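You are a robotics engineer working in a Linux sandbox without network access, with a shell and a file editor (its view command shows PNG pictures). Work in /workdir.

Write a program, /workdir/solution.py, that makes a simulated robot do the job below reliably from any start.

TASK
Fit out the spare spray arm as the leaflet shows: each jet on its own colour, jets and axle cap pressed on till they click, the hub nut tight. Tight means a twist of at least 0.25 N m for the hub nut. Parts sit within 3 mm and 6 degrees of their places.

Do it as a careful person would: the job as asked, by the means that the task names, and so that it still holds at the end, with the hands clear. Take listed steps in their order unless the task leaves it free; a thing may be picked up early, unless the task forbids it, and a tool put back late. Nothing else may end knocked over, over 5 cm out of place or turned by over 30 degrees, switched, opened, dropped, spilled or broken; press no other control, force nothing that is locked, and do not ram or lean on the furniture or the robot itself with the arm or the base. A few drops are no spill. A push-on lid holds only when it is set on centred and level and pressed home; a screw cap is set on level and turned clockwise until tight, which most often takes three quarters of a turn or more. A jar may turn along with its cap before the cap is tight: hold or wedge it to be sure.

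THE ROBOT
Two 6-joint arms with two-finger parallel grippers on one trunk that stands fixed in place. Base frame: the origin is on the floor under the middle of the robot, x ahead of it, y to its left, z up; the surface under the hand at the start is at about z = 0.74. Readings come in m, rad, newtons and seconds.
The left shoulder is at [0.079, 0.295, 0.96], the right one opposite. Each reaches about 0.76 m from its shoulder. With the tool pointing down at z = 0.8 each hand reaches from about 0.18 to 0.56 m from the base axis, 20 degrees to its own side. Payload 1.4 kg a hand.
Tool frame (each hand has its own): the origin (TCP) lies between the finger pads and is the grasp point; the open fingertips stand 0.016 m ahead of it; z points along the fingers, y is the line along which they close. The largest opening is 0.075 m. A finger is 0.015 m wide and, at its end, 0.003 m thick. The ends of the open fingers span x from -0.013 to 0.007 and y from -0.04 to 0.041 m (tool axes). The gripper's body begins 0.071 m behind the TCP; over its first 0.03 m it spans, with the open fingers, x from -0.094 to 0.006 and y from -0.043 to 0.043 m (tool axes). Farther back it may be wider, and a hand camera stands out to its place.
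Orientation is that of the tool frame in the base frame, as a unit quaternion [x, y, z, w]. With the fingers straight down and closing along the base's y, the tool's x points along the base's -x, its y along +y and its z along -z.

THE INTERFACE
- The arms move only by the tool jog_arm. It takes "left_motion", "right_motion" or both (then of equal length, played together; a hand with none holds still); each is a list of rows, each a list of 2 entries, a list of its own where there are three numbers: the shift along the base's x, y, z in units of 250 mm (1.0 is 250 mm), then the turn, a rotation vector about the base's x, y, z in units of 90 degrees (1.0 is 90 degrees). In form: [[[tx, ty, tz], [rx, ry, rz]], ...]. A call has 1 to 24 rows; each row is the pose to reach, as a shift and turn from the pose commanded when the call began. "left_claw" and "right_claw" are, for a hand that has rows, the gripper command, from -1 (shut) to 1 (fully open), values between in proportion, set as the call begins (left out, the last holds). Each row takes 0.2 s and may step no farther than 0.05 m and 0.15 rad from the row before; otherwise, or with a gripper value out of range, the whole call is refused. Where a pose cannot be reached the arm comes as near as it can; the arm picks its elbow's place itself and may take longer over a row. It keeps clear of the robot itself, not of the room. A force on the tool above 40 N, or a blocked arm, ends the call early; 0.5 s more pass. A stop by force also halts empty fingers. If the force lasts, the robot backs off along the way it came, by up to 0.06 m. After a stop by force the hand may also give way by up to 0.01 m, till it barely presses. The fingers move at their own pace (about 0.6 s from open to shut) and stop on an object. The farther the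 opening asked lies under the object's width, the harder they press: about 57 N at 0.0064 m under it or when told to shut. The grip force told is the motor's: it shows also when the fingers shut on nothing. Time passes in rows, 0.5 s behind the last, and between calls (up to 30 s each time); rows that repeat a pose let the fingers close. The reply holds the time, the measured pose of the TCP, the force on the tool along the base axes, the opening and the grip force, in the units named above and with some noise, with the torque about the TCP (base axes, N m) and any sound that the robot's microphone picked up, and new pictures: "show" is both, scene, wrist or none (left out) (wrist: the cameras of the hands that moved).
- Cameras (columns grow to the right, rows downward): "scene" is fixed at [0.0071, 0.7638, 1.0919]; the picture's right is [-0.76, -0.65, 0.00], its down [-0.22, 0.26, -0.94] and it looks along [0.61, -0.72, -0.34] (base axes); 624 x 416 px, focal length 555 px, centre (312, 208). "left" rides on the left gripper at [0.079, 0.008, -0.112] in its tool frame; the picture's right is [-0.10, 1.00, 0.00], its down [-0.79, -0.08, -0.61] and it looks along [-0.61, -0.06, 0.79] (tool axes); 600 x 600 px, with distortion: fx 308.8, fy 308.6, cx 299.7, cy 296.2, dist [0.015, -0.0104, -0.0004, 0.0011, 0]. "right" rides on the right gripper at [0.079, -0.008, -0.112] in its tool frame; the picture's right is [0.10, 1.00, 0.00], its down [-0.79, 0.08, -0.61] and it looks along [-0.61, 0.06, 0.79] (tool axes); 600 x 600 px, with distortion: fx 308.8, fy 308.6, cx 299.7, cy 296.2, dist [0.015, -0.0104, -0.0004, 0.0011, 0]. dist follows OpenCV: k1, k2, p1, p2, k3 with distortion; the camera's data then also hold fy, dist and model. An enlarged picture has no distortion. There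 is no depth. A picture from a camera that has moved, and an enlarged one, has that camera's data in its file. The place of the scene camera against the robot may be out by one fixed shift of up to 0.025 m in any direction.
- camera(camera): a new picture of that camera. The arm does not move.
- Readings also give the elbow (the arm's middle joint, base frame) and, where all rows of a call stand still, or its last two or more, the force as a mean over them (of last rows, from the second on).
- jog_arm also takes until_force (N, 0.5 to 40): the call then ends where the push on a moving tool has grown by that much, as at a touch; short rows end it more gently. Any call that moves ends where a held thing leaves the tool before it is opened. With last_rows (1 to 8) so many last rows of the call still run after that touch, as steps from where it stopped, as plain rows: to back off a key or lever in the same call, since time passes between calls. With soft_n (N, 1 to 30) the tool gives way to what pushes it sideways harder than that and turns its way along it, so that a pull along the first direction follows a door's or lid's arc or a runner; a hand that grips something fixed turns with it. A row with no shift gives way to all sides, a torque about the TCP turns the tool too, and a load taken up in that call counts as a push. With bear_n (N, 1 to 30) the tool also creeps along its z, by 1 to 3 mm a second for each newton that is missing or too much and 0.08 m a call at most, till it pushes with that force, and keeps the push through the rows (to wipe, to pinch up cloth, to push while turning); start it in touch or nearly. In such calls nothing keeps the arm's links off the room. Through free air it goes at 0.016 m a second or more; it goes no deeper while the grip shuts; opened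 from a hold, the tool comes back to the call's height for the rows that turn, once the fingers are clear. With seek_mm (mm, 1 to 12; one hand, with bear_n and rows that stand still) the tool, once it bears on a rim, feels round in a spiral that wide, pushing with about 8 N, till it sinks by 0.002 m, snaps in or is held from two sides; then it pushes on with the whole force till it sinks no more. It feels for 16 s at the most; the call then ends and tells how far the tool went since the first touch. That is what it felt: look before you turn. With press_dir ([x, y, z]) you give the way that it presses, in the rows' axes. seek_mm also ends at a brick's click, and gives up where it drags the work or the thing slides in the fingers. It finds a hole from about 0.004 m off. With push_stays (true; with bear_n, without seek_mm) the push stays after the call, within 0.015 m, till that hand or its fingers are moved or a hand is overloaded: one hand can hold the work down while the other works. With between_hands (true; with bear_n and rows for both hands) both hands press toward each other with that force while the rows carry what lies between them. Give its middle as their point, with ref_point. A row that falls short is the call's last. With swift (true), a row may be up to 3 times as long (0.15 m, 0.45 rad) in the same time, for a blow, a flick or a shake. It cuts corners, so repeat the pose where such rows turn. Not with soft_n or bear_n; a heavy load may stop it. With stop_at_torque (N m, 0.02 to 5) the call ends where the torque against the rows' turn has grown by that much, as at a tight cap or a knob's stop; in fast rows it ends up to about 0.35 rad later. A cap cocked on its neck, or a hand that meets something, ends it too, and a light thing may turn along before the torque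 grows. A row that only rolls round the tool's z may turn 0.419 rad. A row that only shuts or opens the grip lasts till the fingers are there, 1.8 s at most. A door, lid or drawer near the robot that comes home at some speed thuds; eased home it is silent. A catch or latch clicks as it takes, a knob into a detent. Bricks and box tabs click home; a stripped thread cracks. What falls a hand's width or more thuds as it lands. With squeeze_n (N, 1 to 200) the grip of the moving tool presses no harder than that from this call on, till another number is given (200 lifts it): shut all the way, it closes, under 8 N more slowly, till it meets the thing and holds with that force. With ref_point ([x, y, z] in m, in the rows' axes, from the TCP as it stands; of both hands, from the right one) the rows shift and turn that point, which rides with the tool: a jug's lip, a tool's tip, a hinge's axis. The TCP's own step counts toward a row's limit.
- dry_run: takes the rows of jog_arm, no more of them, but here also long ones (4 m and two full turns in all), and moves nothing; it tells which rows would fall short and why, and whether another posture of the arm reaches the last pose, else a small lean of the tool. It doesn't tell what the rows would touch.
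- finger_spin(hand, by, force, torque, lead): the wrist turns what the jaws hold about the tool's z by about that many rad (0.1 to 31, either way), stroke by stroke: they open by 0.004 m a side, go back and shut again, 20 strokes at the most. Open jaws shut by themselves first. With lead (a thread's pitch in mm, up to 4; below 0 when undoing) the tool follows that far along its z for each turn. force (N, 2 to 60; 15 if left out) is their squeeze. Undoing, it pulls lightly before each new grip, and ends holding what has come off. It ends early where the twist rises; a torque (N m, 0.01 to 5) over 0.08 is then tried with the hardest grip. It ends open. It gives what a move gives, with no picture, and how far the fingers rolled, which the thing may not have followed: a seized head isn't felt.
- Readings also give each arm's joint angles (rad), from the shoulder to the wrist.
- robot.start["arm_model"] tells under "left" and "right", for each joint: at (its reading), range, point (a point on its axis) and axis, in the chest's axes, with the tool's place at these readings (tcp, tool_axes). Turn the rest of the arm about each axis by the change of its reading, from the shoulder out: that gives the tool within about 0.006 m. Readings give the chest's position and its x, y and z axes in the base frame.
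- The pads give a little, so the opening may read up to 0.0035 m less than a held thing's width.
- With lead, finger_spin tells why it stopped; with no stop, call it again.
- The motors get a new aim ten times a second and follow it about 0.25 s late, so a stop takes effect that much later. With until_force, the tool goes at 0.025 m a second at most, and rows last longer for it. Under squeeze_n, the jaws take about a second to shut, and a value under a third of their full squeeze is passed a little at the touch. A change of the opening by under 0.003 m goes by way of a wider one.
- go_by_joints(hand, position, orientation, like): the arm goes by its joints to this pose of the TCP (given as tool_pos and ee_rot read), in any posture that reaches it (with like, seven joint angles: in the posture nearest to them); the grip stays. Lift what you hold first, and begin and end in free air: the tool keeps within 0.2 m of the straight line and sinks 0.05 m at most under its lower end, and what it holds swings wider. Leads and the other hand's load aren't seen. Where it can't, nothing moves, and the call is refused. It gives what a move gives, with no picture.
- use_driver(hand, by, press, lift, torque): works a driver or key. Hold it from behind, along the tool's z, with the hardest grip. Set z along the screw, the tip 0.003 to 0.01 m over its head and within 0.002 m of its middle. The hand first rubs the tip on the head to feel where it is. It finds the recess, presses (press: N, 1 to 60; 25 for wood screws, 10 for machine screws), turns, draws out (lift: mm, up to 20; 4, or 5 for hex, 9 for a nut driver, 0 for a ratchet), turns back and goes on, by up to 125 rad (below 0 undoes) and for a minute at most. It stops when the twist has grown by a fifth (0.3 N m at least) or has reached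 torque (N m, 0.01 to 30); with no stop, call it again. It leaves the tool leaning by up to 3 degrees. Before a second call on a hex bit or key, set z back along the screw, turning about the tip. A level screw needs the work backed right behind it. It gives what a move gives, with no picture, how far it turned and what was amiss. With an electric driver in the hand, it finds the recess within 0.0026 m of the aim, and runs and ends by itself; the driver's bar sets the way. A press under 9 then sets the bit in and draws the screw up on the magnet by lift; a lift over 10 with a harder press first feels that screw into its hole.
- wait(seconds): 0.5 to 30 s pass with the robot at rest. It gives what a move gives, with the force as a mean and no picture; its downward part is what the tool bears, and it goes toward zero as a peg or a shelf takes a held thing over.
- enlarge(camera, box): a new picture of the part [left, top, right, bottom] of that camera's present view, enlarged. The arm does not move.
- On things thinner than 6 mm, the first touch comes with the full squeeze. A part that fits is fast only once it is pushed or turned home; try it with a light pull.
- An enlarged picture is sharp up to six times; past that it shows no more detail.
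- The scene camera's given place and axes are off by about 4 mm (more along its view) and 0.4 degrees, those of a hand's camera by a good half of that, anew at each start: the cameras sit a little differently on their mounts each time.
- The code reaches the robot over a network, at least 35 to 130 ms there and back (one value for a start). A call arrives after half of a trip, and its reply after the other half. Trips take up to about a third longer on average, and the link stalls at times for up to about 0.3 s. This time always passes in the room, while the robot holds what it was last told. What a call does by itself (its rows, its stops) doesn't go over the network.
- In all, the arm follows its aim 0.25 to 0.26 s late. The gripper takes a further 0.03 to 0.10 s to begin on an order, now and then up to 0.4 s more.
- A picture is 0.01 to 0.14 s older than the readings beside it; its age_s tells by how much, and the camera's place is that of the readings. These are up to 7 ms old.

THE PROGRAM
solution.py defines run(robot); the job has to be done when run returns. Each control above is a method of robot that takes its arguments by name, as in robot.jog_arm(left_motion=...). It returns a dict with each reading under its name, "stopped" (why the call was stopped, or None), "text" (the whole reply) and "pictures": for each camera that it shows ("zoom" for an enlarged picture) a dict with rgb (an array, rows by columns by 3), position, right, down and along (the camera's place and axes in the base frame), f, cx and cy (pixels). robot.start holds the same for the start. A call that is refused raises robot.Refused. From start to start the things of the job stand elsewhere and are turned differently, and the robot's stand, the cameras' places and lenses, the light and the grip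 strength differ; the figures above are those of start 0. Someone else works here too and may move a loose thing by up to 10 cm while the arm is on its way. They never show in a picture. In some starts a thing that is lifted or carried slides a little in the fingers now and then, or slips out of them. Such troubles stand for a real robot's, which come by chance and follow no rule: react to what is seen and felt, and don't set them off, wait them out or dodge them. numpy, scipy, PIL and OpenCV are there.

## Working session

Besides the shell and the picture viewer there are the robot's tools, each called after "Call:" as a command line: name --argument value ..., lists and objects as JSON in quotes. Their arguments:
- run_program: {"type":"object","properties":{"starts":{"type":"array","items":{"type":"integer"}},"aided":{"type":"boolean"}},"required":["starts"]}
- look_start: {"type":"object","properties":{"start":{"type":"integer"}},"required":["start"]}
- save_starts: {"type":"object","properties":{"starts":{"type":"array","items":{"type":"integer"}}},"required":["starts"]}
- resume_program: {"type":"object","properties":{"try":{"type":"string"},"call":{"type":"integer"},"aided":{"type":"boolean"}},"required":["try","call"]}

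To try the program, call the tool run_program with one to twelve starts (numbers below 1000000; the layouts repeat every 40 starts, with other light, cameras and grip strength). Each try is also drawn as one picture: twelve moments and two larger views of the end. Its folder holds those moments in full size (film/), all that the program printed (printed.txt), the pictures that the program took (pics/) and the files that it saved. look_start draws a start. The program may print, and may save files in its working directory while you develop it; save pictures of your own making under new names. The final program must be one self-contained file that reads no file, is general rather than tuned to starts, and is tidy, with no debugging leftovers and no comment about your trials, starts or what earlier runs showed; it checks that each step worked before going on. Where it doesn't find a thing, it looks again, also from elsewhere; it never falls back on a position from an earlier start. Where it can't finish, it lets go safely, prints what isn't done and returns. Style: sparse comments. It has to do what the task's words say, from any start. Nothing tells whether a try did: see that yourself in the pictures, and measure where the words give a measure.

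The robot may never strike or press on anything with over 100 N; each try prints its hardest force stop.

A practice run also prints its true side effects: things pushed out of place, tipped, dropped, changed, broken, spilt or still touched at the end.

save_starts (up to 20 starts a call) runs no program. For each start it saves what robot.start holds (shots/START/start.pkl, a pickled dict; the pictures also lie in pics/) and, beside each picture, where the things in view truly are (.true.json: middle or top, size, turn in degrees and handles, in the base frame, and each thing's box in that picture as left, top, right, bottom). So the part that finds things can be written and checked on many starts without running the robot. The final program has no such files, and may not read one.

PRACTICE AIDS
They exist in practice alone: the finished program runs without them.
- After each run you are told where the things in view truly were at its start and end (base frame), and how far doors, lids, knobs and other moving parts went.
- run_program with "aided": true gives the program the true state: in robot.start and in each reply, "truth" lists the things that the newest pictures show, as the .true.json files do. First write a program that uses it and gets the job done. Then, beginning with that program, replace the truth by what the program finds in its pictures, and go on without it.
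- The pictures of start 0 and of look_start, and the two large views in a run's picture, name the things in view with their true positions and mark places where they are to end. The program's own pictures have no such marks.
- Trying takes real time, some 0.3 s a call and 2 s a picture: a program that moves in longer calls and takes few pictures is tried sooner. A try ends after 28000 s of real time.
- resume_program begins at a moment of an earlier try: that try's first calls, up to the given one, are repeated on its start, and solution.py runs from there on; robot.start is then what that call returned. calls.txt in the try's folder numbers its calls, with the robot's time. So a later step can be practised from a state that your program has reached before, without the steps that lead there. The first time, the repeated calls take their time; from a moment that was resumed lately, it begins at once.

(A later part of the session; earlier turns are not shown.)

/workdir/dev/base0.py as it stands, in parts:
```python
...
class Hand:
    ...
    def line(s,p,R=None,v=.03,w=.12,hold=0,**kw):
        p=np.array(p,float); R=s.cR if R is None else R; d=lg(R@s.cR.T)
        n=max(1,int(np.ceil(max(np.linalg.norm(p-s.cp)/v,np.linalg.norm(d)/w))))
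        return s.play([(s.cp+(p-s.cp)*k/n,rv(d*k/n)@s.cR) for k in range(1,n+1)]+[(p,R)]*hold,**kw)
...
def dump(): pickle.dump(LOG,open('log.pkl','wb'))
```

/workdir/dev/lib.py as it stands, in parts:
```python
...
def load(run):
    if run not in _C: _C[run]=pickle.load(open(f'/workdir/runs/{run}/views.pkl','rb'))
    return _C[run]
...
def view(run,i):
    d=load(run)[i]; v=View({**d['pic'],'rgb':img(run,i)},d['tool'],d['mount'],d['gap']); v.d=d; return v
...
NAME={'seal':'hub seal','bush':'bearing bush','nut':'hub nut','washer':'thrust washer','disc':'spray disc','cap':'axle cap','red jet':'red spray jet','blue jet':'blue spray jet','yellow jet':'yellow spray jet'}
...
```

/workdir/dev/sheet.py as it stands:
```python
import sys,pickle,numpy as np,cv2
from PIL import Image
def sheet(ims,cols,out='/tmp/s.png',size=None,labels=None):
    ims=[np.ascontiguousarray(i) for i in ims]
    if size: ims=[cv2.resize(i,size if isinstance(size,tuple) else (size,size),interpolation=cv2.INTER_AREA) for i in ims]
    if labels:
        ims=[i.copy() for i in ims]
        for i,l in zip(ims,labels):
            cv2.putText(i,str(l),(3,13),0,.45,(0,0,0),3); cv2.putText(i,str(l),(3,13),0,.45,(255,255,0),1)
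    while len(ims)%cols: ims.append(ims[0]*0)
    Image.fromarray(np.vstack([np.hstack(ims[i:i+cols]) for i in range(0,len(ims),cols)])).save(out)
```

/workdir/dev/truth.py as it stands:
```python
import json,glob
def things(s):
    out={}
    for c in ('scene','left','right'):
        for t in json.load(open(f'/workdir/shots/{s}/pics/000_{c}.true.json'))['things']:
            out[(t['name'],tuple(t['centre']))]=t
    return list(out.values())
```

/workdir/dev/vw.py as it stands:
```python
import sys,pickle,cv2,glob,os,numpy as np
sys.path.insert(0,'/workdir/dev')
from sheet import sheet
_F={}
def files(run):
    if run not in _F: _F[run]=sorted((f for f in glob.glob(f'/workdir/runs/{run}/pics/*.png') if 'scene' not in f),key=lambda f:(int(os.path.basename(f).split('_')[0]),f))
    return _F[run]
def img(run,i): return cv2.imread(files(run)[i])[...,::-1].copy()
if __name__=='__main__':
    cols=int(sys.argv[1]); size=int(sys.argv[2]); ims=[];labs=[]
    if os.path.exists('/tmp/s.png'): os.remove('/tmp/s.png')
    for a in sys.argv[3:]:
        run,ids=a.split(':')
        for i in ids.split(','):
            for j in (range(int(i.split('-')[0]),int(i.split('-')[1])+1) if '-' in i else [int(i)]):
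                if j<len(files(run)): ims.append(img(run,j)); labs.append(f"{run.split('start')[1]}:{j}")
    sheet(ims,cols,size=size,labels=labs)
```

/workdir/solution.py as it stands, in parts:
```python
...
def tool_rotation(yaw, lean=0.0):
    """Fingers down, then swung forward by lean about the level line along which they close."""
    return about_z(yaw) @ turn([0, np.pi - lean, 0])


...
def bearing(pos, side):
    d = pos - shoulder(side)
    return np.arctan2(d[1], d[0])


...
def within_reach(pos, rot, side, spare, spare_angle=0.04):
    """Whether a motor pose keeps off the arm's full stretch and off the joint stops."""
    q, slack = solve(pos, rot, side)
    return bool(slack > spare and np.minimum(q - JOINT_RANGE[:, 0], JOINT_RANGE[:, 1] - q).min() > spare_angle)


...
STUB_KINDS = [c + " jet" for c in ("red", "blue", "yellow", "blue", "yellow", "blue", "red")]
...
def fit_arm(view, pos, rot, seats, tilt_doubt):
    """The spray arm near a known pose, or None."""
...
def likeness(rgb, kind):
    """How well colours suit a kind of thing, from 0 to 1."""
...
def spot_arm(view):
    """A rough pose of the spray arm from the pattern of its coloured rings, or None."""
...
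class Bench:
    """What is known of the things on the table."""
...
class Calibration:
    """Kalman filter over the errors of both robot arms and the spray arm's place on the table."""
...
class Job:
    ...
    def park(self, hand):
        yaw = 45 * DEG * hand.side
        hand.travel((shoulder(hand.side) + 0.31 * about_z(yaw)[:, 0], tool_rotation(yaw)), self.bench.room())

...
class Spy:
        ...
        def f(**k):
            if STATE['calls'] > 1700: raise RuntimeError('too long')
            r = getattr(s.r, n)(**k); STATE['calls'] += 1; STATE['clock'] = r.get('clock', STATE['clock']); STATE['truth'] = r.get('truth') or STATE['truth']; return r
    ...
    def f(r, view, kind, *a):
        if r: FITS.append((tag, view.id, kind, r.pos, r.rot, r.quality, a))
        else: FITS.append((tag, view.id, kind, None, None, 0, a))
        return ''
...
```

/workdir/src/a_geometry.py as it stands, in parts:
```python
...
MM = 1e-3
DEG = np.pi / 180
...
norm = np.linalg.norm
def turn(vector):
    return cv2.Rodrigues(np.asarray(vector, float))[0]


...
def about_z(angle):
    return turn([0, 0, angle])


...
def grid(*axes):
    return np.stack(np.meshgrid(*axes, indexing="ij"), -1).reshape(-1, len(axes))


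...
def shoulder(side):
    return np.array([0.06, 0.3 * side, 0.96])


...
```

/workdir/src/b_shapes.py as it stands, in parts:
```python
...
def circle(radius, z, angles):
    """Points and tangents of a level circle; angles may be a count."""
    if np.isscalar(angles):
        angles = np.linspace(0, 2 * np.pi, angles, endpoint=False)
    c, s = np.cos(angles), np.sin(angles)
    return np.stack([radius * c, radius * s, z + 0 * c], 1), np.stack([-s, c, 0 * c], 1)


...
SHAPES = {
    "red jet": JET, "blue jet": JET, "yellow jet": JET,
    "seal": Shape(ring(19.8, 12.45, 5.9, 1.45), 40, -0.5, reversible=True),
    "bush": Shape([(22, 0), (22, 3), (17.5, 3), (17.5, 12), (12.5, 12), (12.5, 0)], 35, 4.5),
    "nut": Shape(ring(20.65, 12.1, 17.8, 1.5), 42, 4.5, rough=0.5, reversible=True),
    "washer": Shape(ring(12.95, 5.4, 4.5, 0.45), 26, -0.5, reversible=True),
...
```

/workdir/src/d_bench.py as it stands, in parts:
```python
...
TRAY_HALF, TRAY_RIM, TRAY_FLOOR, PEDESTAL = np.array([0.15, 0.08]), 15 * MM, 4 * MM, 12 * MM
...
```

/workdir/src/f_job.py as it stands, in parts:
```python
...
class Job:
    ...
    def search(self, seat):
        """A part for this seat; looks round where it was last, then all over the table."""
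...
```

View /tmp/s.png

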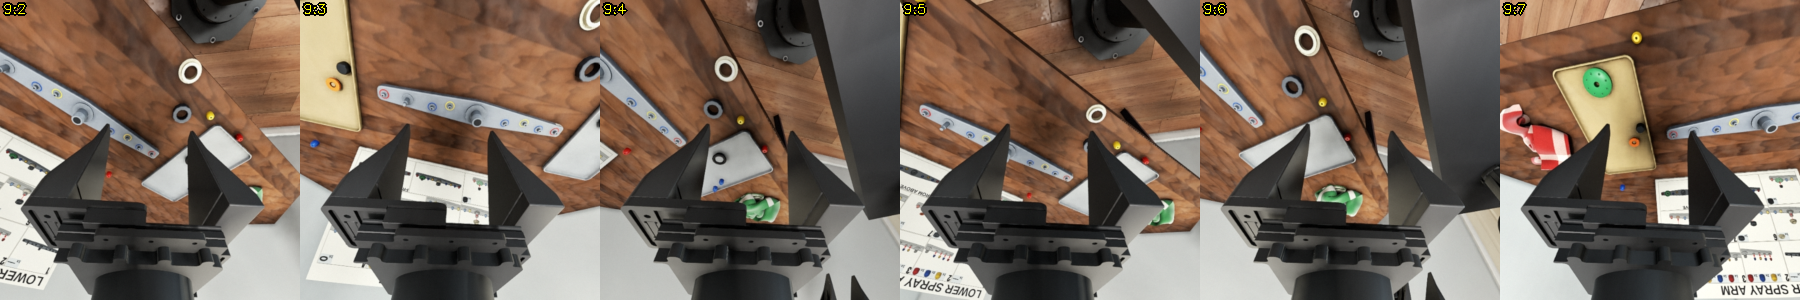

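View /workdir/runs/014_start33/film.png

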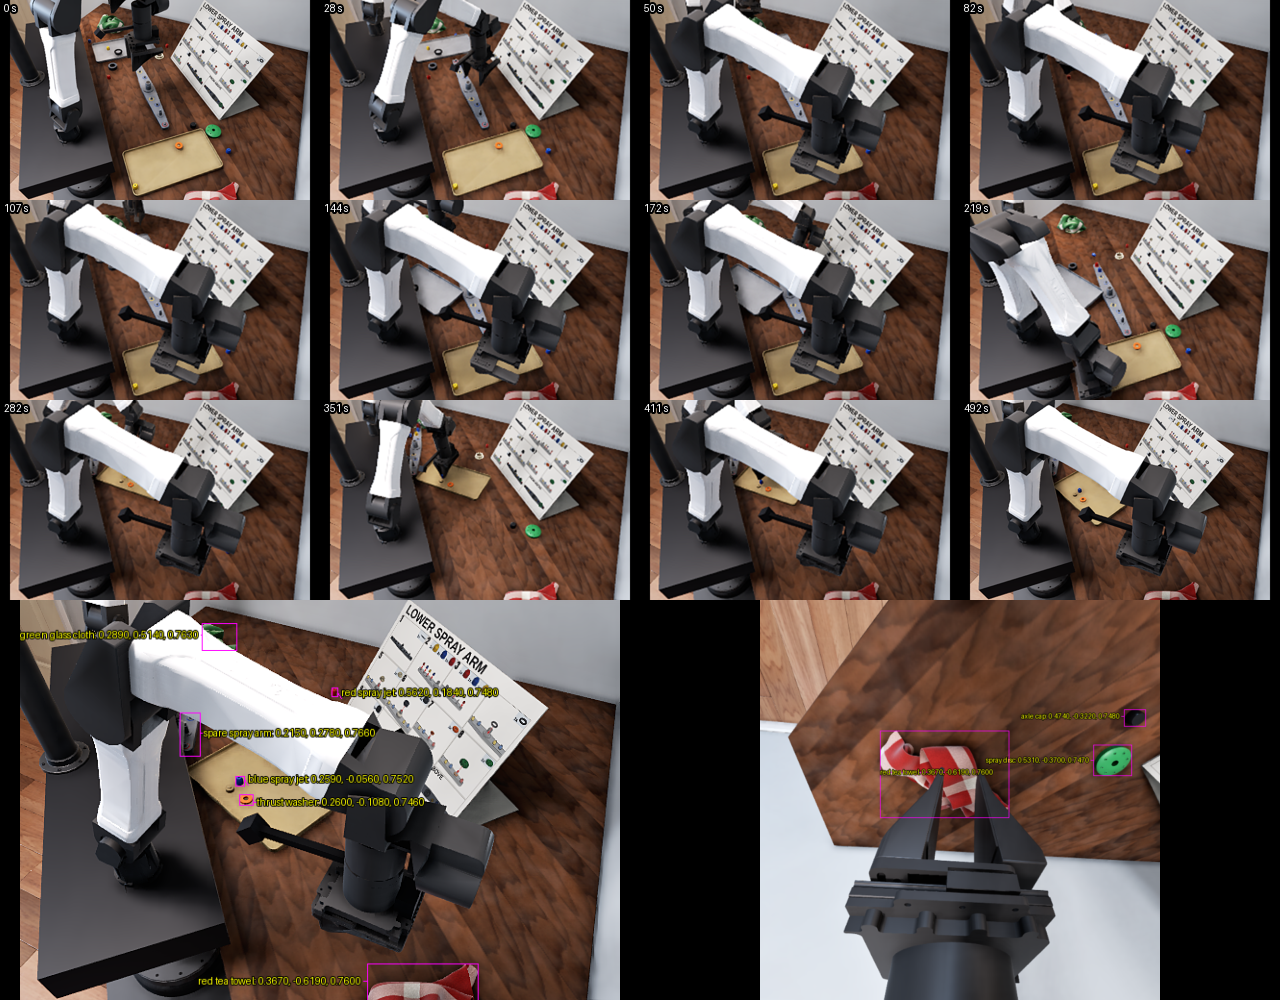

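```bash
cd /workdir && grep -E "^survey" runs/014_start33/log.txt | cut -c1-900; awk '/>fill seat.blue jet 155/{f=1} f' runs/014_start33/log.txt | cut -c1-170 | head -22; python3 dev/vw.py 4 450 014_start33:25,26,43,44,45,46,47,48
```

```text
survey  = None [red jet(228.2,47.4,740.1) w0.97 washer(382.5,-389.1,752.2) w0.97 bush(493.8,121.0,740.5) w0.94 blue jet(537.7,-462.2,739.8) w0.94 red jet(558.3,184.5,740.2) w0.91 blue jet(433.8,332.1,741.3) w0.87 nut(259.9,111.2,739.2) w0.85 disc(525.8,-373.4,739.8) w0.85 yellow jet(268.1,257.5,743.9) w0.84 seal(309.9,206.6,751.2) w0.84 cap(468.6,-325.5,738.7) w0.86 yellow jet(202.6,-476.8,744.5) w0.50 blue jet(190.0,358.8,739.8) w0.46 nut(551.0,42.6,740.6) w0.28 nut(366.4,101.8,739.9) w0.23 cap(496.7,543.7,739.8) w0.14][(344.6,244.1,740.0) (344.0,-428.5,740.0)][(-2.5,1.0,2.0) (0.5,0.0,-3.3)]
>fill seat[blue jet 155] t102 c69
 plan_pick blue jet(433.8,332.1,741.3) w0.87 seat[blue jet 155] = [L 1.482 0.349 None] 
	 l 106.6 n17 (435.4,329.1,822.5) (84.3,19.5) lag(1.9,-0.1,1.1) (-0.5,-0.0,-0.6) F(-4.8,0.8,0.8) M(0.01,0.00,-0.02) gap(48.8)   
	 l 108.3 n4 (433.3,330.0,794.2) (84.7,19.6) lag(-1.0,-0.8,1.1) (-0.4,-0.1,-0.2) F(-2.8,0.1,1.9) M(0.00,0.03,-0.03) gap(28.5)   
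 resting_part v25 blue jet (434.6,333.8,749.3) [0.740] = fit(433.8,328.0,752.7)(0.07,0.88,-0.48) s0.54 n100 q0.60 
 plan_pick blue jet(433.8,328.0,752.7)(0.07,0.88,-0.48) w1.00 seat[blue jet 155] [L 1.482 0.349] = [L 1.493 0.087 0.087] 
	 l 111.8 n5 (434.9,334.8,792.7) (85.7,5.3) lag(0.6,0.9,0.3) (0.3,-0.3,0.2) F(-5.5,0.1,1.1) M(0.07,-0.05,-0.03) gap(28.5)   
 resting_part v26 blue jet (434.4,335.0,748.9) [0.740] = fit(434.1,331.5,741.6)(-0.00,0.00,1.00) s0.84 n124 q0.63 
 plan_pick blue jet(434.1,331.5,741.6) w1.00 seat[blue jet 155] [L 1.493 0.087] = [L 0.084 0.175 None] 
	 l 117.7 n15 (431.2,331.4,791.4) (5.1,9.5) lag(-1.2,0.0,-1.4) (-0.0,0.5,0.3) F(4.3,0.7,-2.2) M(0.03,0.04,0.07) gap(28.5)   
 resting_part v27 blue jet (434.1,331.5,749.6) [0.740] = fit(435.2,331.4,741.7)(-0.00,-0.00,1.00) s0.97 n135 q0.98 
 plan_pick blue jet(435.2,331.4,741.7) w1.00 seat[blue jet 155] [L 0.084 0.175] = [L 0.083 0.175 None] 
 >pick L blue jet(435.2,331.4,741.7) w1.00 0.083 0.175 t118 c77
	 l 120.0 n5 (432.4,331.2,767.8) (5.1,9.8) lag(-1.1,-0.1,1.4) (0.0,0.2,0.4) F(-0.1,0.1,1.7) M(0.05,0.07,0.06) gap(28.5)   
	 l 120.7 n1 (433.0,331.4,764.4) (5.1,9.9) lag(-1.2,0.1,1.0) (0.0,0.1,0.4) F(-0.4,-0.4,2.0) M(0.01,0.03,0.07) gap(28.5)   
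	 l 121.5 n1 (432.8,331.5,762.2) (5.1,9.7) lag(-1.7,0.2,1.7) (-0.0,0.4,0.4) F(-3.3,-0.1,3.9) M(0.01,-0.05,0.07) gap(28.5)   
	 l 122.3 n1 (432.8,331.2,761.8) (5.0,9.5) lag(-2.2,0.1,2.1) (-0.0,0.5,0.2) F(-6.0,-0.9,5.8) M(-0.07,-0.05,0.04) gap(28.5)   
	 l 127.9 n1 (433.1,330.9,761.8) (3.5,9.7) lag(-2.0,-0.2,2.1) (-0.2,0.3,-1.3) F(0.1,0.0,8.5) M(0.04,0.05,-0.17) gap(17.5)   
	 l 129.1 n3 (436.9,332.5,776.7) (4.1,10.5) lag(2.1,1.5,-2.9) (0.4,-0.5,-0.6) F(0.1,-0.1,-5.4) M(0.12,-0.25,-0.05) gap(17.5)   
	 l 132.5 n14 (374.4,67.9,797.8) (-27.4,10.3) lag(3.4,4.1,-0.7) (0.7,-1.2,-0.3) F(-0.2,0.0,0.3) M(0.06,-0.23,-0.03) gap(17.5)   
  held_part v28 blue jet (377.0,67.1,777.7) (-20.9,-12.9,999.7) = fit(379.0,67.3,773.8)(-0.01,0.01,1.00) s0.69 n77 q0.78 
 measure_load L = None blue jet(0.1,1.1,24.4)(-0.17,0.03,-0.99) w1.00
```

View /tmp/s.png

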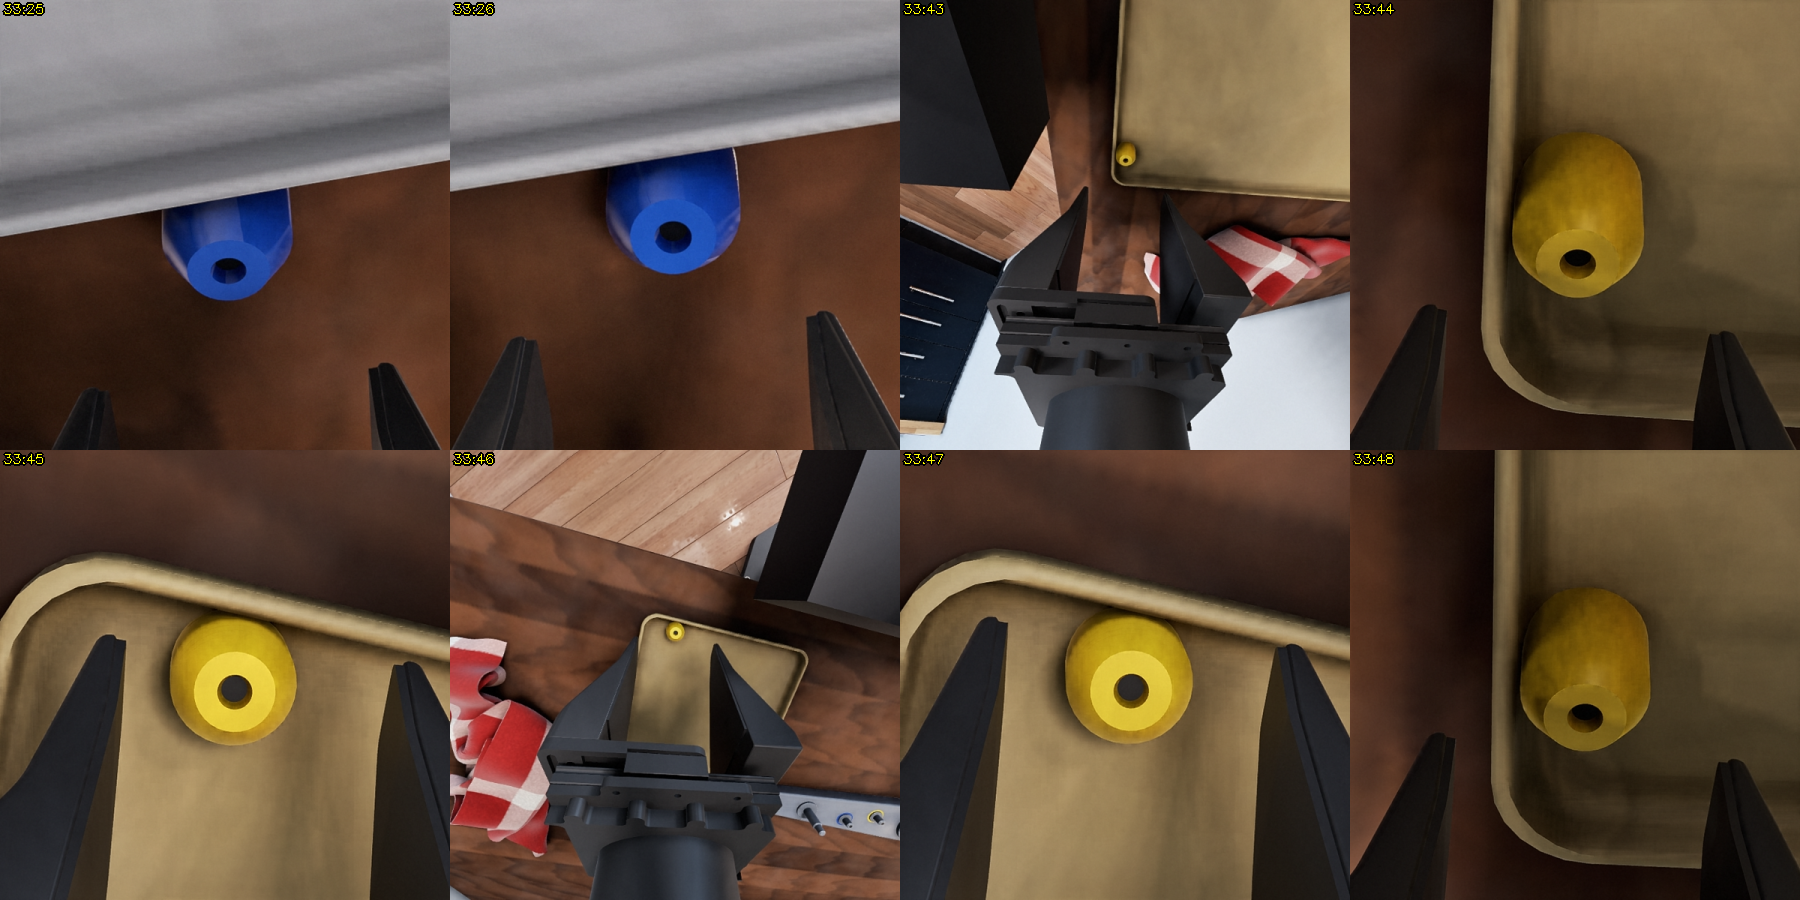

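```bash
cd /workdir/dev && cat > tight.py <<'EOF'
from lib import *
K={v:k for k,v in NAME.items()}
rows=[];far=[];near=[];pp=[];missing=[]
for s in range(40):
    T=things(s); trays=[t for t in T if 'tray' in t['name']]; P=[t for t in T if t['name'] in K]
    if len(P)<13 or len(trays)<2: missing.append((s,len(P),len(trays)))
    a=[t for t in T if t['name']=='spare spray arm'][0]['centre']
    for sd,nm in((1,'grey'),(-1,'beige')):
        if not any(nm in t['name'] for t in trays): trays.append(dict(centre=[a[0]-.0255,a[1]+sd*.335,0],yaw=-90,name='guess'))
    for t in P:
        k=K[t['name']]; c=np.array(t['centre']); R=SHAPES[k].radius
        for tr in trays:
            d=np.abs((c-tr['centre'])@about_z((tr['yaw']+90)*DEG))[:2]-TRAY_HALF
            sd=norm(np.maximum(d,0))+min(d.max(),0)
            gap=sd-R if sd>0 else -sd-.003-R
            if gap<.005: rows.append('%d %s %s %.0f%s'%(s,k,'out' if sd>0 else 'in',gap*1e3,'?'*(tr['name']=='guess')))
        for u in P:
            g=norm(c[:2]-u['centre'][:2])-R-SHAPES[K[u['name']]].radius
            if id(u)<id(t) and g<.012: pp.append('%d %s/%s %.0f'%(s,k,K[u['name']],g*1e3))
        r=min(norm((c-shoulder(sd))[:2]) for sd in(1,-1))
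        if r>.665: far.append('%d %s %.3f'%(s,k,r))
        if c[0]<.225: near.append('%d %s %.3f,%.3f'%(s,k,*c[:2]))
for l in rows,pp,far,near,missing: print(len(l),l)
print([t for t in things(33) if 'tray' in t['name'] or 'leaflet' in t['name']])
EOF
python3 tight.py
```

```text
53 ['0 bush out 2', '0 nut out 2', '1 cap out 3?', '2 bush out 4', '2 nut in 1', '3 red jet in -0', '3 blue jet in 1', '4 bush out 1', '4 cap in 4', '5 disc in 2', '9 blue jet in 1', '9 red jet out 1', '10 yellow jet in 1?', '10 blue jet in 4', '11 bush in 3', '11 nut out 1', '12 nut out 3', '13 disc out 2', '14 disc in 4', '15 nut in 0', '16 bush out 2', '17 blue jet in 0?', '18 blue jet in 1', '18 blue jet in 0?', '18 red jet out 1', '20 cap in 5', '21 nut out 3?', '22 blue jet in -6?', '22 red jet in -8?', '23 red jet in 3', '24 bush in -3?', '24 disc in 3', '24 yellow jet in -0', '25 disc in 4', '25 red jet out 3?', '27 yellow jet in 3', '28 disc in 2', '28 yellow jet in 1?', '28 blue jet in 5', '29 disc in 1', '30 disc in 4', '31 blue jet in 3', '31 nut in 2', '32 disc out 4', '33 blue jet out 1', '33 yellow jet in 0', '35 bush in 3', '35 nut in 4', '36 blue jet in -8?', '38 yellow jet in -1', '38 yellow jet in 4?', '39 blue jet in -0', '39 blue jet out -1?']
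0 []
11 ['1 blue jet 0.686', '3 blue jet 0.674', '4 disc 0.670', '6 yellow jet 0.676', '9 red jet 0.679', '9 blue jet 0.702', '22 yellow jet 0.701', '22 cap 0.678', '25 red jet 0.675', '25 blue jet 0.714', '39 red jet 0.678']
14 ['8 red jet 0.224,0.169', '8 blue jet 0.188,0.102', '8 blue jet 0.195,0.206', '11 blue jet 0.217,0.316', '11 nut 0.211,0.155', '19 red jet 0.216,0.055', '19 blue jet 0.208,0.272', '19 blue jet 0.215,-0.303', '33 yellow jet 0.209,-0.477', '33 blue jet 0.193,0.358', '36 red jet 0.207,0.367', '36 blue jet 0.177,-0.006', '36 nut 0.197,0.084', '37 disc 0.206,-0.178']
22 [(0, 13, 1), (1, 13, 1), (2, 13, 1), (5, 13, 1), (7, 13, 1), (9, 13, 1), (10, 13, 1), (17, 13, 1), (18, 13, 1), (20, 12, 2), (21, 13, 1), (22, 13, 1), (23, 13, 1), (24, 13, 1), (25, 13, 1), (26, 13, 1), (28, 12, 1), (34, 13, 1), (35, 13, 1), (36, 13, 1), (38, 13, 1), (39, 12, 1)]
[{'name': 'grey narrow tray', 'centre': [0.348, 0.243, 0.747], 'size': [0.16, 0.3, 0.015], 'yaw': -90.0, 'tilt': 0, 'foot_top_z': [0.74, 0.755], 'box': [516, 170, 612, 335]}, {'name': 'beige narrow tray', 'centre': [0.348, -0.427, 0.747], 'size': [0.16, 0.3, 0.015], 'yaw': -90.0, 'tilt': 0, 'foot_top_z': [0.74, 0.755], 'box': [-10, -6, 147, 303]}]
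```

```bash
cd /workdir && for s in 19 36; do grep -E "^!|plan_pick|SETBACK" runs/014_start$s/log.txt | grep -v snap | tail -n +2 | sed -E 's/lag.*gap/gap/; s/approached as far as the arm can//' | awk '!/plan_pick/||n++<9' | cut -c1-260 | awk '/^!/{c++} c<4'; echo; done; awk '/>fill seat.seal/{f=1} f' runs/014_start11/log.txt | grep -vP "^\t"| cut -c1-170 | head -8; grep ^survey runs/014_start11/log.txt | grep -oE "(seal|nut|cap)[^w]*w[0-9.]*"; awk '/>fill seat.bush/{f=1} f' runs/014_start22/log.txt | grep -vP "^\t"| cut -c1-170 | sed -n 7,24p
```

```text
 plan_pick red jet(227.8,53.5,739.9) w1.00 seat[red jet 195] [L -0.625 0.000] = [L -0.624 0.000 None] 
 plan_pick blue jet(620.7,322.5,741.2) w0.47 seat[blue jet 155] = [L 0.040 0.349 None] 
 plan_pick blue jet(575.3,322.8,738.4) w0.47 seat[blue jet 155] = [L 0.044 0.175 None] 
 plan_pick blue jet(629.3,325.2,741.2) w0.78 seat[blue jet 155] = [L 0.044 0.436 None] 
 plan_pick blue jet(620.9,324.4,740.9) w1.00 seat[blue jet 155] [L 0.044 0.436] = [L 0.043 0.349 None] 
 plan_pick yellow jet(584.7,168.5,740.7) w0.94 seat[yellow jet 115] = [L -0.246 0.262 None] 
 plan_pick yellow jet(576.0,165.1,737.9) w1.00 seat[yellow jet 115] [L -0.246 0.262] = [L -0.256 0.262 None] 
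 plan_pick blue jet(220.1,268.9,740.1) w0.85 seat[blue jet 72] = [L -0.192 -0.087 None] 
 plan_pick blue jet(227.3,-306.7,741.1) w0.91 seat[blue jet 72] = [R -0.040 -0.175 None] 
! l 298.6 n7 (224.1,270.7,813.4) (-9.2,-3.7) gap(75.0)  out of reach ["left hand out of reach, : row 2 (row 2: the arm would meet the robot's body; short by 0.017 m and 0.0 rad)"]
! l 313.3 n13 (224.6,270.7,814.5) (-9.1,-3.6) gap(75.0)  out of reach ["left hand out of reach, : row 1 (row 1: the arm would meet the robot's body; short by 0.019 m and 0.0 rad)"]
! l 326.9 n13 (224.6,270.7,814.8) (-9.1,-3.6) gap(75.0)  out of reach ["left hand out of reach, : row 1 (row 1: the arm would meet the robot's body; short by 0.02 m and 0.0 rad)"]

 plan_pick red jet(259.6,127.6,740.1) w1.00 seat[red jet 195] [L -0.365 0.087] = [L -0.712 0.087 None] 
 plan_pick red jet(258.5,126.9,740.2) w1.00 seat[red jet 195] [L -0.712 0.087] = [L -0.717 0.087 None] 
 plan_pick blue jet(177.0,-6.4,741.1) w0.93 seat[blue jet 155] = [L -2.951 0.611 None] 
! l 127.2 n37 (195.1,5.6,834.4) (-164.8,33.9) gap(48.8)  out of reach ["left hand out of reach, : row 12 (row 12: the arm would meet the robot's body; short by 0.018 m and 0.07 rad)"]
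 plan_pick blue jet(177.0,-6.4,741.1) w0.93 seat[blue jet 155] = [L -2.951 0.611 None] 
! l 154.1 n37 (194.1,1.8,835.1) (-165.6,34.6) gap(48.8)  out of reach ["left hand out of reach, : row 12 (row 12: the arm would meet the robot's body; short by 0.014 m and 0.052 rad)"]
 plan_pick blue jet(177.0,-6.4,741.1) w0.93 seat[blue jet 155] = [L -2.951 0.611 None] 
! l 180.6 n37 (194.3,5.1,834.9) (-165.4,34.0) gap(48.8)  out of reach ["left hand out of reach, : row 12 (row 12: the arm would meet the robot's body; short by 0.017 m and 0.07 rad)"]
 plan_pick blue jet(177.0,-6.4,741.1) w0.93 seat[blue jet 155] = [L -2.951 0.611 None] 

>fill seat[seal 0] t324 c277
 plan_pick seal(341.9,164.7,752.2) w0.52 seat[seal 0] = [R 1.200 0.262 None] 
 plan_pick seal(149.0,-180.0,740.5) w0.37 seat[seal 0] = [L -2.784 0.838 0.838] 
! l 346.6 n36 (186.6,-148.1,833.4) (-151.2,45.6) lag(31.6,29.7,17.3) (0.9,-2.1,8.6) F(-3.6,5.5,-0.1) M(-0.01,-0.05,0.04) gap(72.6)  out of reach ["left hand out of reach,
 >free_hands  t347 c284
SETBACK in plan_pick seal(149.0,-180.0,740.5) w0.37 seat[seal 0] : the seal is out of reach t357
 >free_hands  t357 c536
 plan_pick seal(149.0,-180.0,740.5) w0.37 seat[seal 0] = [L -2.784 0.838 0.838] 
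nut(203.9,149.2,740.1) w0.77
seal(337.5,160.6,752.2) w0.52
seal(149.0,-180.0,740.5) w0.37
cap(547.4,-597.0,739.2) w0.47
nut(391.9,-326.7,740.2) w0.19
nut(398.0,58.5,739.9) w0.18
nut(153.6,-47.2,739.9) w0.16
nut(579.6,-392.7,740.0) w0.12
cap(161.3,154.0,740.3) w0.17
 >free_hands  t457 c390
 sight_arm v81 = [(515.8,-170.9,739.7) R(0.0,0.0,-1.3)] 
 sight_arm v82 = [(515.3,-169.5,739.7) R(0.1,0.1,-1.0)] 
 sight_arm v83 = [(516.7,-170.1,739.9) R(0.0,-0.1,-1.1)] 
 sight_arm v84 = [(515.7,-170.1,739.5) R(0.0,0.0,-1.1)] 
 sight_arm v85 = [(516.3,-168.8,738.5) R(0.2,0.1,-1.1)] 
 sight_arm v86 = None 
 sight_arm v87 = [(514.6,-169.9,739.2) R(0.0,0.1,-1.2)] 
 sight_arm v88 = [(517.5,-168.9,738.8) R(0.1,-0.0,-1.0)] 
 sight_arm v89 = [(515.1,-169.4,738.5) R(0.1,0.1,-1.2)] 
 sight_arm v90 = [(513.8,-170.7,738.7) R(-0.0,0.3,-1.2)] 
 sight_arm v91 = [(514.7,-171.8,739.0) R(-0.1,0.2,-1.4)] 
 sight_arm v92 = None 
 sight_arm v93 = [(514.5,-171.6,739.7) R(-0.1,0.1,-1.3)] 
 sight_arm v94 = [(513.9,-170.3,739.4) R(0.1,0.1,-1.3)] 
 sight_arm v95 = [(515.9,-170.8,740.1) R(-0.0,-0.1,-1.3)] 
 sight_arm v96 = None 
 sight_arm v97 = None 
```

```bash
cd /workdir
cat > dev/e8.py <<'EOF'

import pickle
def run(robot):
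    j=Job(robot); rng=np.random.default_rng(int(robot.start['left_tool_pos'][0]*1e6)); out=[]
    for h in j.hands: j.park(h)
    while len(out)<700:
        h=j.hands[rng.integers(2)]; y=h.side*rng.uniform(-.08,.62); z=rng.choice([.755,.76,.79,.82,.86,.9,.95])
        yaw=bearing(np.array([.22,y,z]),h.side)+rng.uniform(-110,110)*DEG; lean=rng.uniform(-40,50)*DEG; rot=tool_rotation(yaw,lean)
        xs=np.linspace(.36,.13,24); P=[(np.array([x,y,z]),rot) for x in xs]; ok=[within_reach(*p,h.side,.003,.02) for p in P]
        n=(ok+[False]).index(False)
        if n<10: continue
        out.append((h.side,y,z,yaw,lean,xs[:n],robot.dry_run(**{h.name+'_motion':h.rows(P[:n])})['text']))
    pickle.dump(out,open('dry.pkl','wb'))
EOF
cat src/*.py dev/e8.py > solution.py; cd dev; python3 - <<'EOF'
from lib import *
run='014_start9'
for i in (2,3,5):
    v=view(run,i); g=spot_arm(v); print(i,g and g[0], [(k,int((likeness(v.rgb,k)>.15).sum())) for k in sorted(set(STUB_KINDS))])
    if g: f=fit_arm(v,*g,Bench(Calibration()).seats,.06); print(f and (f.support,f.agrees.sum()))
ims=[img(run,3)[150:300,140:340],img(run,3)[150:300,340:540]]+[img('014_start11',i) for i in (62,63)]
sheet(ims,4,size=450)
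EOF
grep -nE "v6[0-9] " ../runs/014_start11/log.txt | cut -c1-80 | tail -4;  awk '/>fill seat.bush/{f=1} f' ../runs/014_start22/log.txt | grep -vP "^\t"| cut -c1-170 | head -7
```

```text
2 None [('blue jet', 129), ('red jet', 395), ('yellow jet', 310)]
3 None [('blue jet', 286), ('red jet', 17), ('yellow jet', 351)]
5 None [('blue jet', 140), ('red jet', 435), ('yellow jet', 459)]
292: sight_arm v60 = [(395.4,-137.2,739.8) R(-0.0,0.1,-1.1)] 
309: sight_arm v61 = [(396.0,-137.5,740.3) R(-0.0,-0.0,-1.2)] 
310:  part_on_post v62 red jet (391.9,-334.9,758.4) 0.008 = fit(392.1,-334.8,757
>fill seat[bush 0] t432 c376
 plan_pick bush(351.1,58.6,740.0) w0.93 seat[bush 0] = [R 0.540 0.175 None] 
 resting_part v80 bush (351.7,57.2,746.0) [0.740] = fit(351.7,57.6,741.1)(-0.00,-0.00,1.00) s0.93 n196 q0.95 
 plan_pick bush(351.7,57.6,741.1) w1.00 seat[bush 0] [R 0.540 0.175] = [R 0.538 0.175 None] 
 >pick R bush(351.7,57.6,741.1) w1.00 0.538 0.175 t448 c383
! r 456.9 n14 (397.1,-8.0,827.4) (26.2,10.6) lag(-121.6,171.2,1.8) (1.1,0.4,10.4) F(-2.7,-3.7,-0.4) M(0.00,-0.06,0.02) gap(0.0)  stopped in row 7 (right hand): the held t
 >free_hands  t457 c390
```

Call:
run_program --starts '[8]' --aided true

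```text
start 8: the program ran to its end; ended at 90 s after 702 calls; force stops 0; side effects: none; picture: runs/015_start8/film.png
truly, at the start (base frame, m): spare spray arm middle [0.373, -0.021, 0.766], turned -90.0 degrees; hub seal middle [0.315, 0.283, 0.755], turned -93.0 degrees; bearing bush middle [0.388, 0.332, 0.75], turned -47.0 degrees; thrust washer middle [0.396, -0.343, 0.754], turned -86.0 degrees; spray disc middle [0.575, -0.364, 0.747], turned -55.0 degrees; red spray jet middle [0.224, 0.169, 0.748], turned 31.0 degrees; blue spray jet middle [0.188, 0.102, 0.748], turned -153.0 degrees; yellow spray jet middle [0.506, -0.246, 0.748], turned 47.0 degrees; blue spray jet middle [0.195, 0.206, 0.748], turned 139.0 degrees; yellow spray jet middle [0.484, 0.192, 0.748], turned -78.0 degrees; blue spray jet middle [0.228, -0.29, 0.748], turned -148.0 degrees; red spray jet middle [0.309, 0.441, 0.748], turned 178.0 degrees; hub nut middle [0.46, 0.293, 0.752], turned -36.0 degrees; axle cap middle [0.475, -0.397, 0.752], turned -64.0 degrees; grey narrow tray middle [0.352, 0.317, 0.747], turned -93.0 degrees; beige narrow tray middle [0.359, -0.384, 0.747], turned -86.0 degrees
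truly, at the end (base frame, m): spare spray arm middle [0.373, -0.021, 0.766], turned -90.0 degrees; hub seal middle [0.315, 0.283, 0.755], turned -93.0 degrees; bearing bush middle [0.388, 0.332, 0.75], turned -47.0 degrees; thrust washer middle [0.396, -0.343, 0.754], turned -86.0 degrees; spray disc middle [0.575, -0.364, 0.747], turned -55.0 degrees; red spray jet middle [0.224, 0.169, 0.748], turned 31.0 degrees; blue spray jet middle [0.188, 0.102, 0.748], turned -153.0 degrees; yellow spray jet middle [0.506, -0.246, 0.748], turned 47.0 degrees; blue spray jet middle [0.195, 0.206, 0.748], turned 139.0 degrees; yellow spray jet middle [0.484, 0.192, 0.748], turned -78.0 degrees; red spray jet middle [0.309, 0.441, 0.748], turned 178.0 degrees; hub nut middle [0.46, 0.293, 0.752], turned -36.0 degrees; axle cap middle [0.475, -0.397, 0.752], turned -64.0 degrees; green glass cloth middle [0.334, 0.531, 0.764], its own corners [[0.379, 0.575, 0.743], [0.345, 0.47, 0.741], [0.392, 0.487, 0.773], [0.308, 0.642, 0.741]], 20% lying open; red tea towel middle [0.367, -0.549, 0.76], its own corners [[0.25, -0.554, 0.741], [0.342, -0.588, 0.741], [0.496, -0.497, 0.741], [0.403, -0.579, 0.774]], 17% lying open; beige narrow tray middle [0.359, -0.384, 0.747], turned -86.0 degrees
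```

```bash
cd /workdir/dev; python3 - <<'EOF'
import pickle,re,collections
D=pickle.load(open('/workdir/runs/015_start8/dry.pkl','rb'))
c=collections.Counter(re.sub(r'-?[0-9.]+','#',d[-1])[:150] for d in D); print(c.most_common(6))
print([d[-1] for d in D if 'body' in d[-1]][0][:900])
EOF
grep "stopped in row 7" ../runs/014_start22/log.txt | cut -c130-500;  awk '/>fill seat.bush/{f=1} f' ../runs/014_start22/log.txt | sed -n 9,16p | cut -c1-150; python3 vw.py 4 450 014_start22:81,82 014_start11:63 014_start9:3
```

```text
[('every row is in reach', 205), ("right hand would fall short: row #, #, #, #, #, #, # (row #: the arm would meet the robot's body; short by # m and # rad; no clear posture reaches the", 36), ("right hand would fall short: row #, #, #, #, #, #, #, # (row #: the arm would meet the robot's body; short by # m and # rad; no clear posture reaches ", 29), ("left hand would fall short: row #, #, #, #, #, #, #, #, # (row #: the arm would meet the robot's body; short by # m and # rad; no clear posture reache", 28), ("right hand would fall short: row #, #, #, #, #, #, #, #, #, # (row #: the arm would meet the robot's body; short by # m and # rad; no clear posture re", 28), ("left hand would fall short: row #, #, #, #, #, #, #, # (row #: the arm would meet the robot's body; short by # m and # rad; no clear posture reaches t", 26)]
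left hand would fall short: row 18, 19, 20, 21, 22, 23, 24 (row 18: the arm would meet the robot's body; short by 0.011 m and 0.0 rad; no clear posture reaches the last pose from here)
stopped in row 7 (right hand): the held thing left the tool; the commanded pose is now the measured one ['stopped in row 7 (right hand): the held thing left the tool; the commanded pose is now the measured one']
	 r 449.9 n5 (350.4,58.0,770.0) (30.7,10.3) lag(0.1,1.2,2.7) (0.1,-0.3,-0.1) F(-0.8,0.3,2.5) M(-0.08,0.02,0.03) gap(57.0)   
	 r 450.7 n1 (349.8,56.6,766.0) (30.7,10.3) lag(-0.4,0.5,1.6) (0.1,-0.3,-0.1) F(0.8,1.2,2.3) M(-0.04,0.02,-0.02) gap(57.0)   
	 r 451.5 n1 (349.6,56.6,763.1) (30.7,10.3) lag(-0.9,0.4,1.7) (0.1,-0.3,-0.1) F(0.1,0.6,1.8) M(-0.06,0.01,-0.01) gap(57.0)   
	 r 452.2 n1 (349.9,55.9,761.1) (30.5,10.1) lag(-1.0,-0.4,0.4) (-0.1,-0.1,-0.3) F(-3.8,-4.0,1.3) M(-0.02,0.04,-0.01) gap(57.0)   
	 r 453.7 n1 (350.6,56.7,761.0) (30.6,10.4) lag(-0.3,0.4,0.4) (0.1,-0.4,-0.3) F(0.4,0.2,0.9) M(-0.05,-0.01,0.06) gap(42.7)   
	 r 454.9 n3 (350.9,56.2,778.1) (30.6,10.3) lag(0.1,-0.1,-2.4) (0.1,-0.3,-0.3) F(2.3,3.9,-2.8) M(0.04,-0.01,0.02) gap(42.7)   
! r 456.9 n14 (397.1,-8.0,827.4) (26.2,10.6) lag(-121.6,171.2,1.8) (1.1,0.4,10.4) F(-2.7,-3.7,-0.4) M(0.00,-0.06,0.02) gap(0.0)  stopped in row 7 (rig
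 >free_hands  t457 c390
```

View /tmp/s.png

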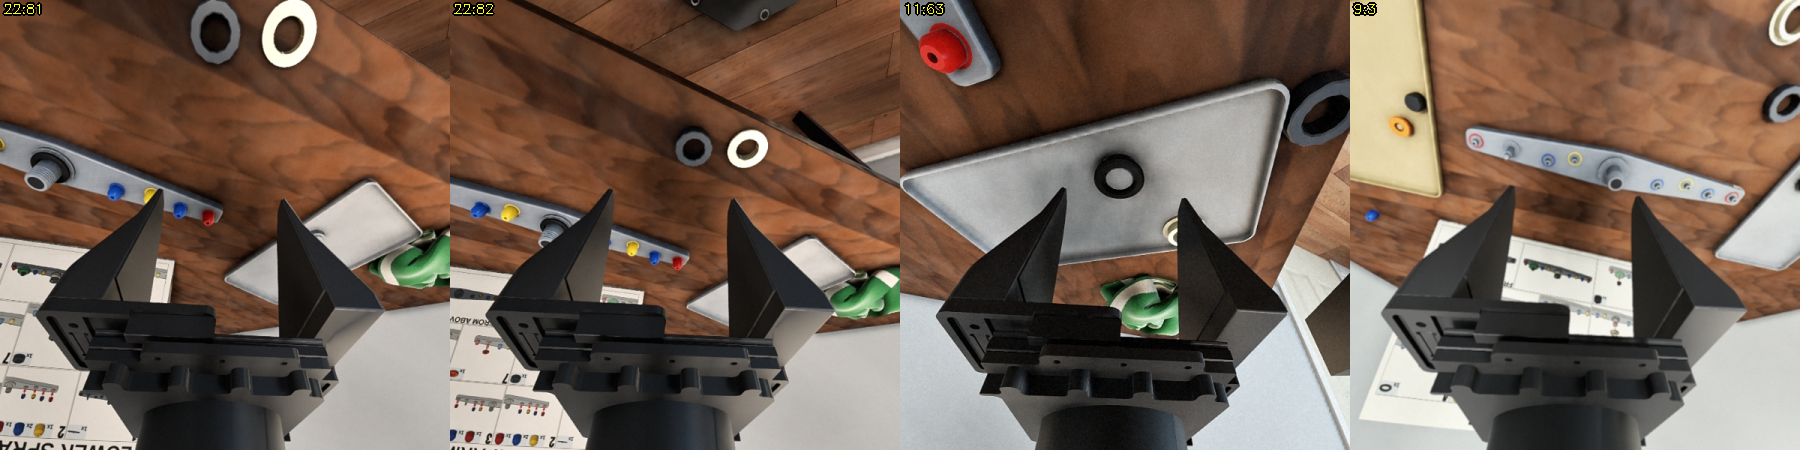

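```bash
cd /workdir/dev; cat > body.py <<'EOF'
from lib import *
import re
from scipy.optimize import least_squares
D=pickle.load(open('/workdir/runs/015_start8/dry.pkl','rb'))
hit=[];free=[]
for side,y,z,yaw,lean,xs,text in D:
    m=re.search(r"\(row (\d+): the arm would meet the robot's body; short by ([0-9.]+) m and ([0-9.]+) rad",text)
    if m: k=int(m[1])-1; hit.append((side,xs[k]+float(m[2]),y,z,yaw,lean,float(m[3]),k))
    elif 'every' in text: free.append((side,xs[-1],y,z,yaw,lean,0,0))
    else: print(text[:150])
hit=np.array(hit); free=np.array(free)
def cloud(side):
    fingers=[(x,s*(37.5+np.interp(z,[-45,-12,16],[20,7,2.5])),z) for z in(15.9,-16,-45) for s in(1,-1) for x in np.linspace(-7.7+.8*(z-15.9),6.4,2)]
    body=grid([-94,8],[-45,45],[-68,-100]); motor=grid([-76,-12],[-32,32],[-135,-200])
    rot=turn((-.4965,-.5472,1.6014) if side>0 else (-.5338,-.4838,1.4154))
    cam=(grid(*[[-12.5,12.5]]*3)-[0,0,12])@rot.T+[79.5,7.8*side,-111.45]
    return np.vstack([fingers,body,motor,cam])*MM,['f']*12+['b']*8+['m']*8+['c']*8
if __name__=='__main__':
  print(len(hit),len(free),(hit[:,6]>.02).sum())
  im=np.full((900,1500,3),255,np.uint8); col=dict(f=(0,160,0),b=(255,0,0),m=(255,0,255),c=(0,0,255))
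  for h in hit:
    P,t=cloud(h[0]); W=P@tool_rotation(h[4],h[5]).T+h[1:4]
    d=np.hypot(np.maximum(W[:,0]-.05,0),np.maximum(np.abs(W[:,2]-.9)-.08,0)); k=d.argmin(); w=W[k]
    cv2.circle(im,(int(w[0]*3000),int(900-(w[2]-.7)*1800)),3,col[t[k]],-1); cv2.circle(im,(750+int(w[0]*3000),int(800-w[1]*h[0]*1100)),3,col[t[k]],-1)
  for x in np.arange(0,.25,.05):
    for o in 0,750: cv2.line(im,(o+int(x*3000),0),(o+int(x*3000),900),(200,200,200)); cv2.putText(im,'%.2f'%x,(o+int(x*3000),895),0,.5,(0,0,0))
  for z in np.arange(.75,1.2,.05): cv2.putText(im,'%.2f'%z,(0,int(900-(z-.7)*1800)),0,.5,(0,0,0))
  for y in np.arange(0,.7,.1): cv2.putText(im,'%.2f'%y,(750,int(800-y*1100)),0,.5,(0,0,0))
  cv2.imwrite('/tmp/s.png',cv2.resize(im[...,::-1],None,fx=.8,fy=.8,interpolation=cv2.INTER_AREA))
EOF
python3 body.py | tail -5
```

```text
right hand would fall short: row 1, 2, 3, 4, 5, 6, 7, 8, 9, 10, 11, 12, 13, 14, 15, 16, 17, 18, 19, 20, 21, 22, 23, 24 (row 1: joint 6 at its end (1 i
right hand would fall short: row 1, 2, 3, 4, 5, 6, 7, 8, 9, 10, 11, 12, 13, 14, 15, 16, 17, 18, 19, 20, 21, 22, 23, 24 (row 1: joint 6 at its end (1 i
right hand would fall short: row 1, 2, 3, 4, 5, 6, 7, 8, 9, 10, 11, 12, 13, 14, 15, 16, 17, 18, 19, 20, 21, 22, 23, 24 (row 1: joint 6 at its end (1 i
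right hand would fall short: row 1, 2, 3, 4, 5, 6, 7, 8, 9, 10, 11, 12, 13, 14, 15, 16, 17, 18, 19, 20, 21, 22, 23, 24 (row 1: joint 6 at its end (1 i
465 205 0
```

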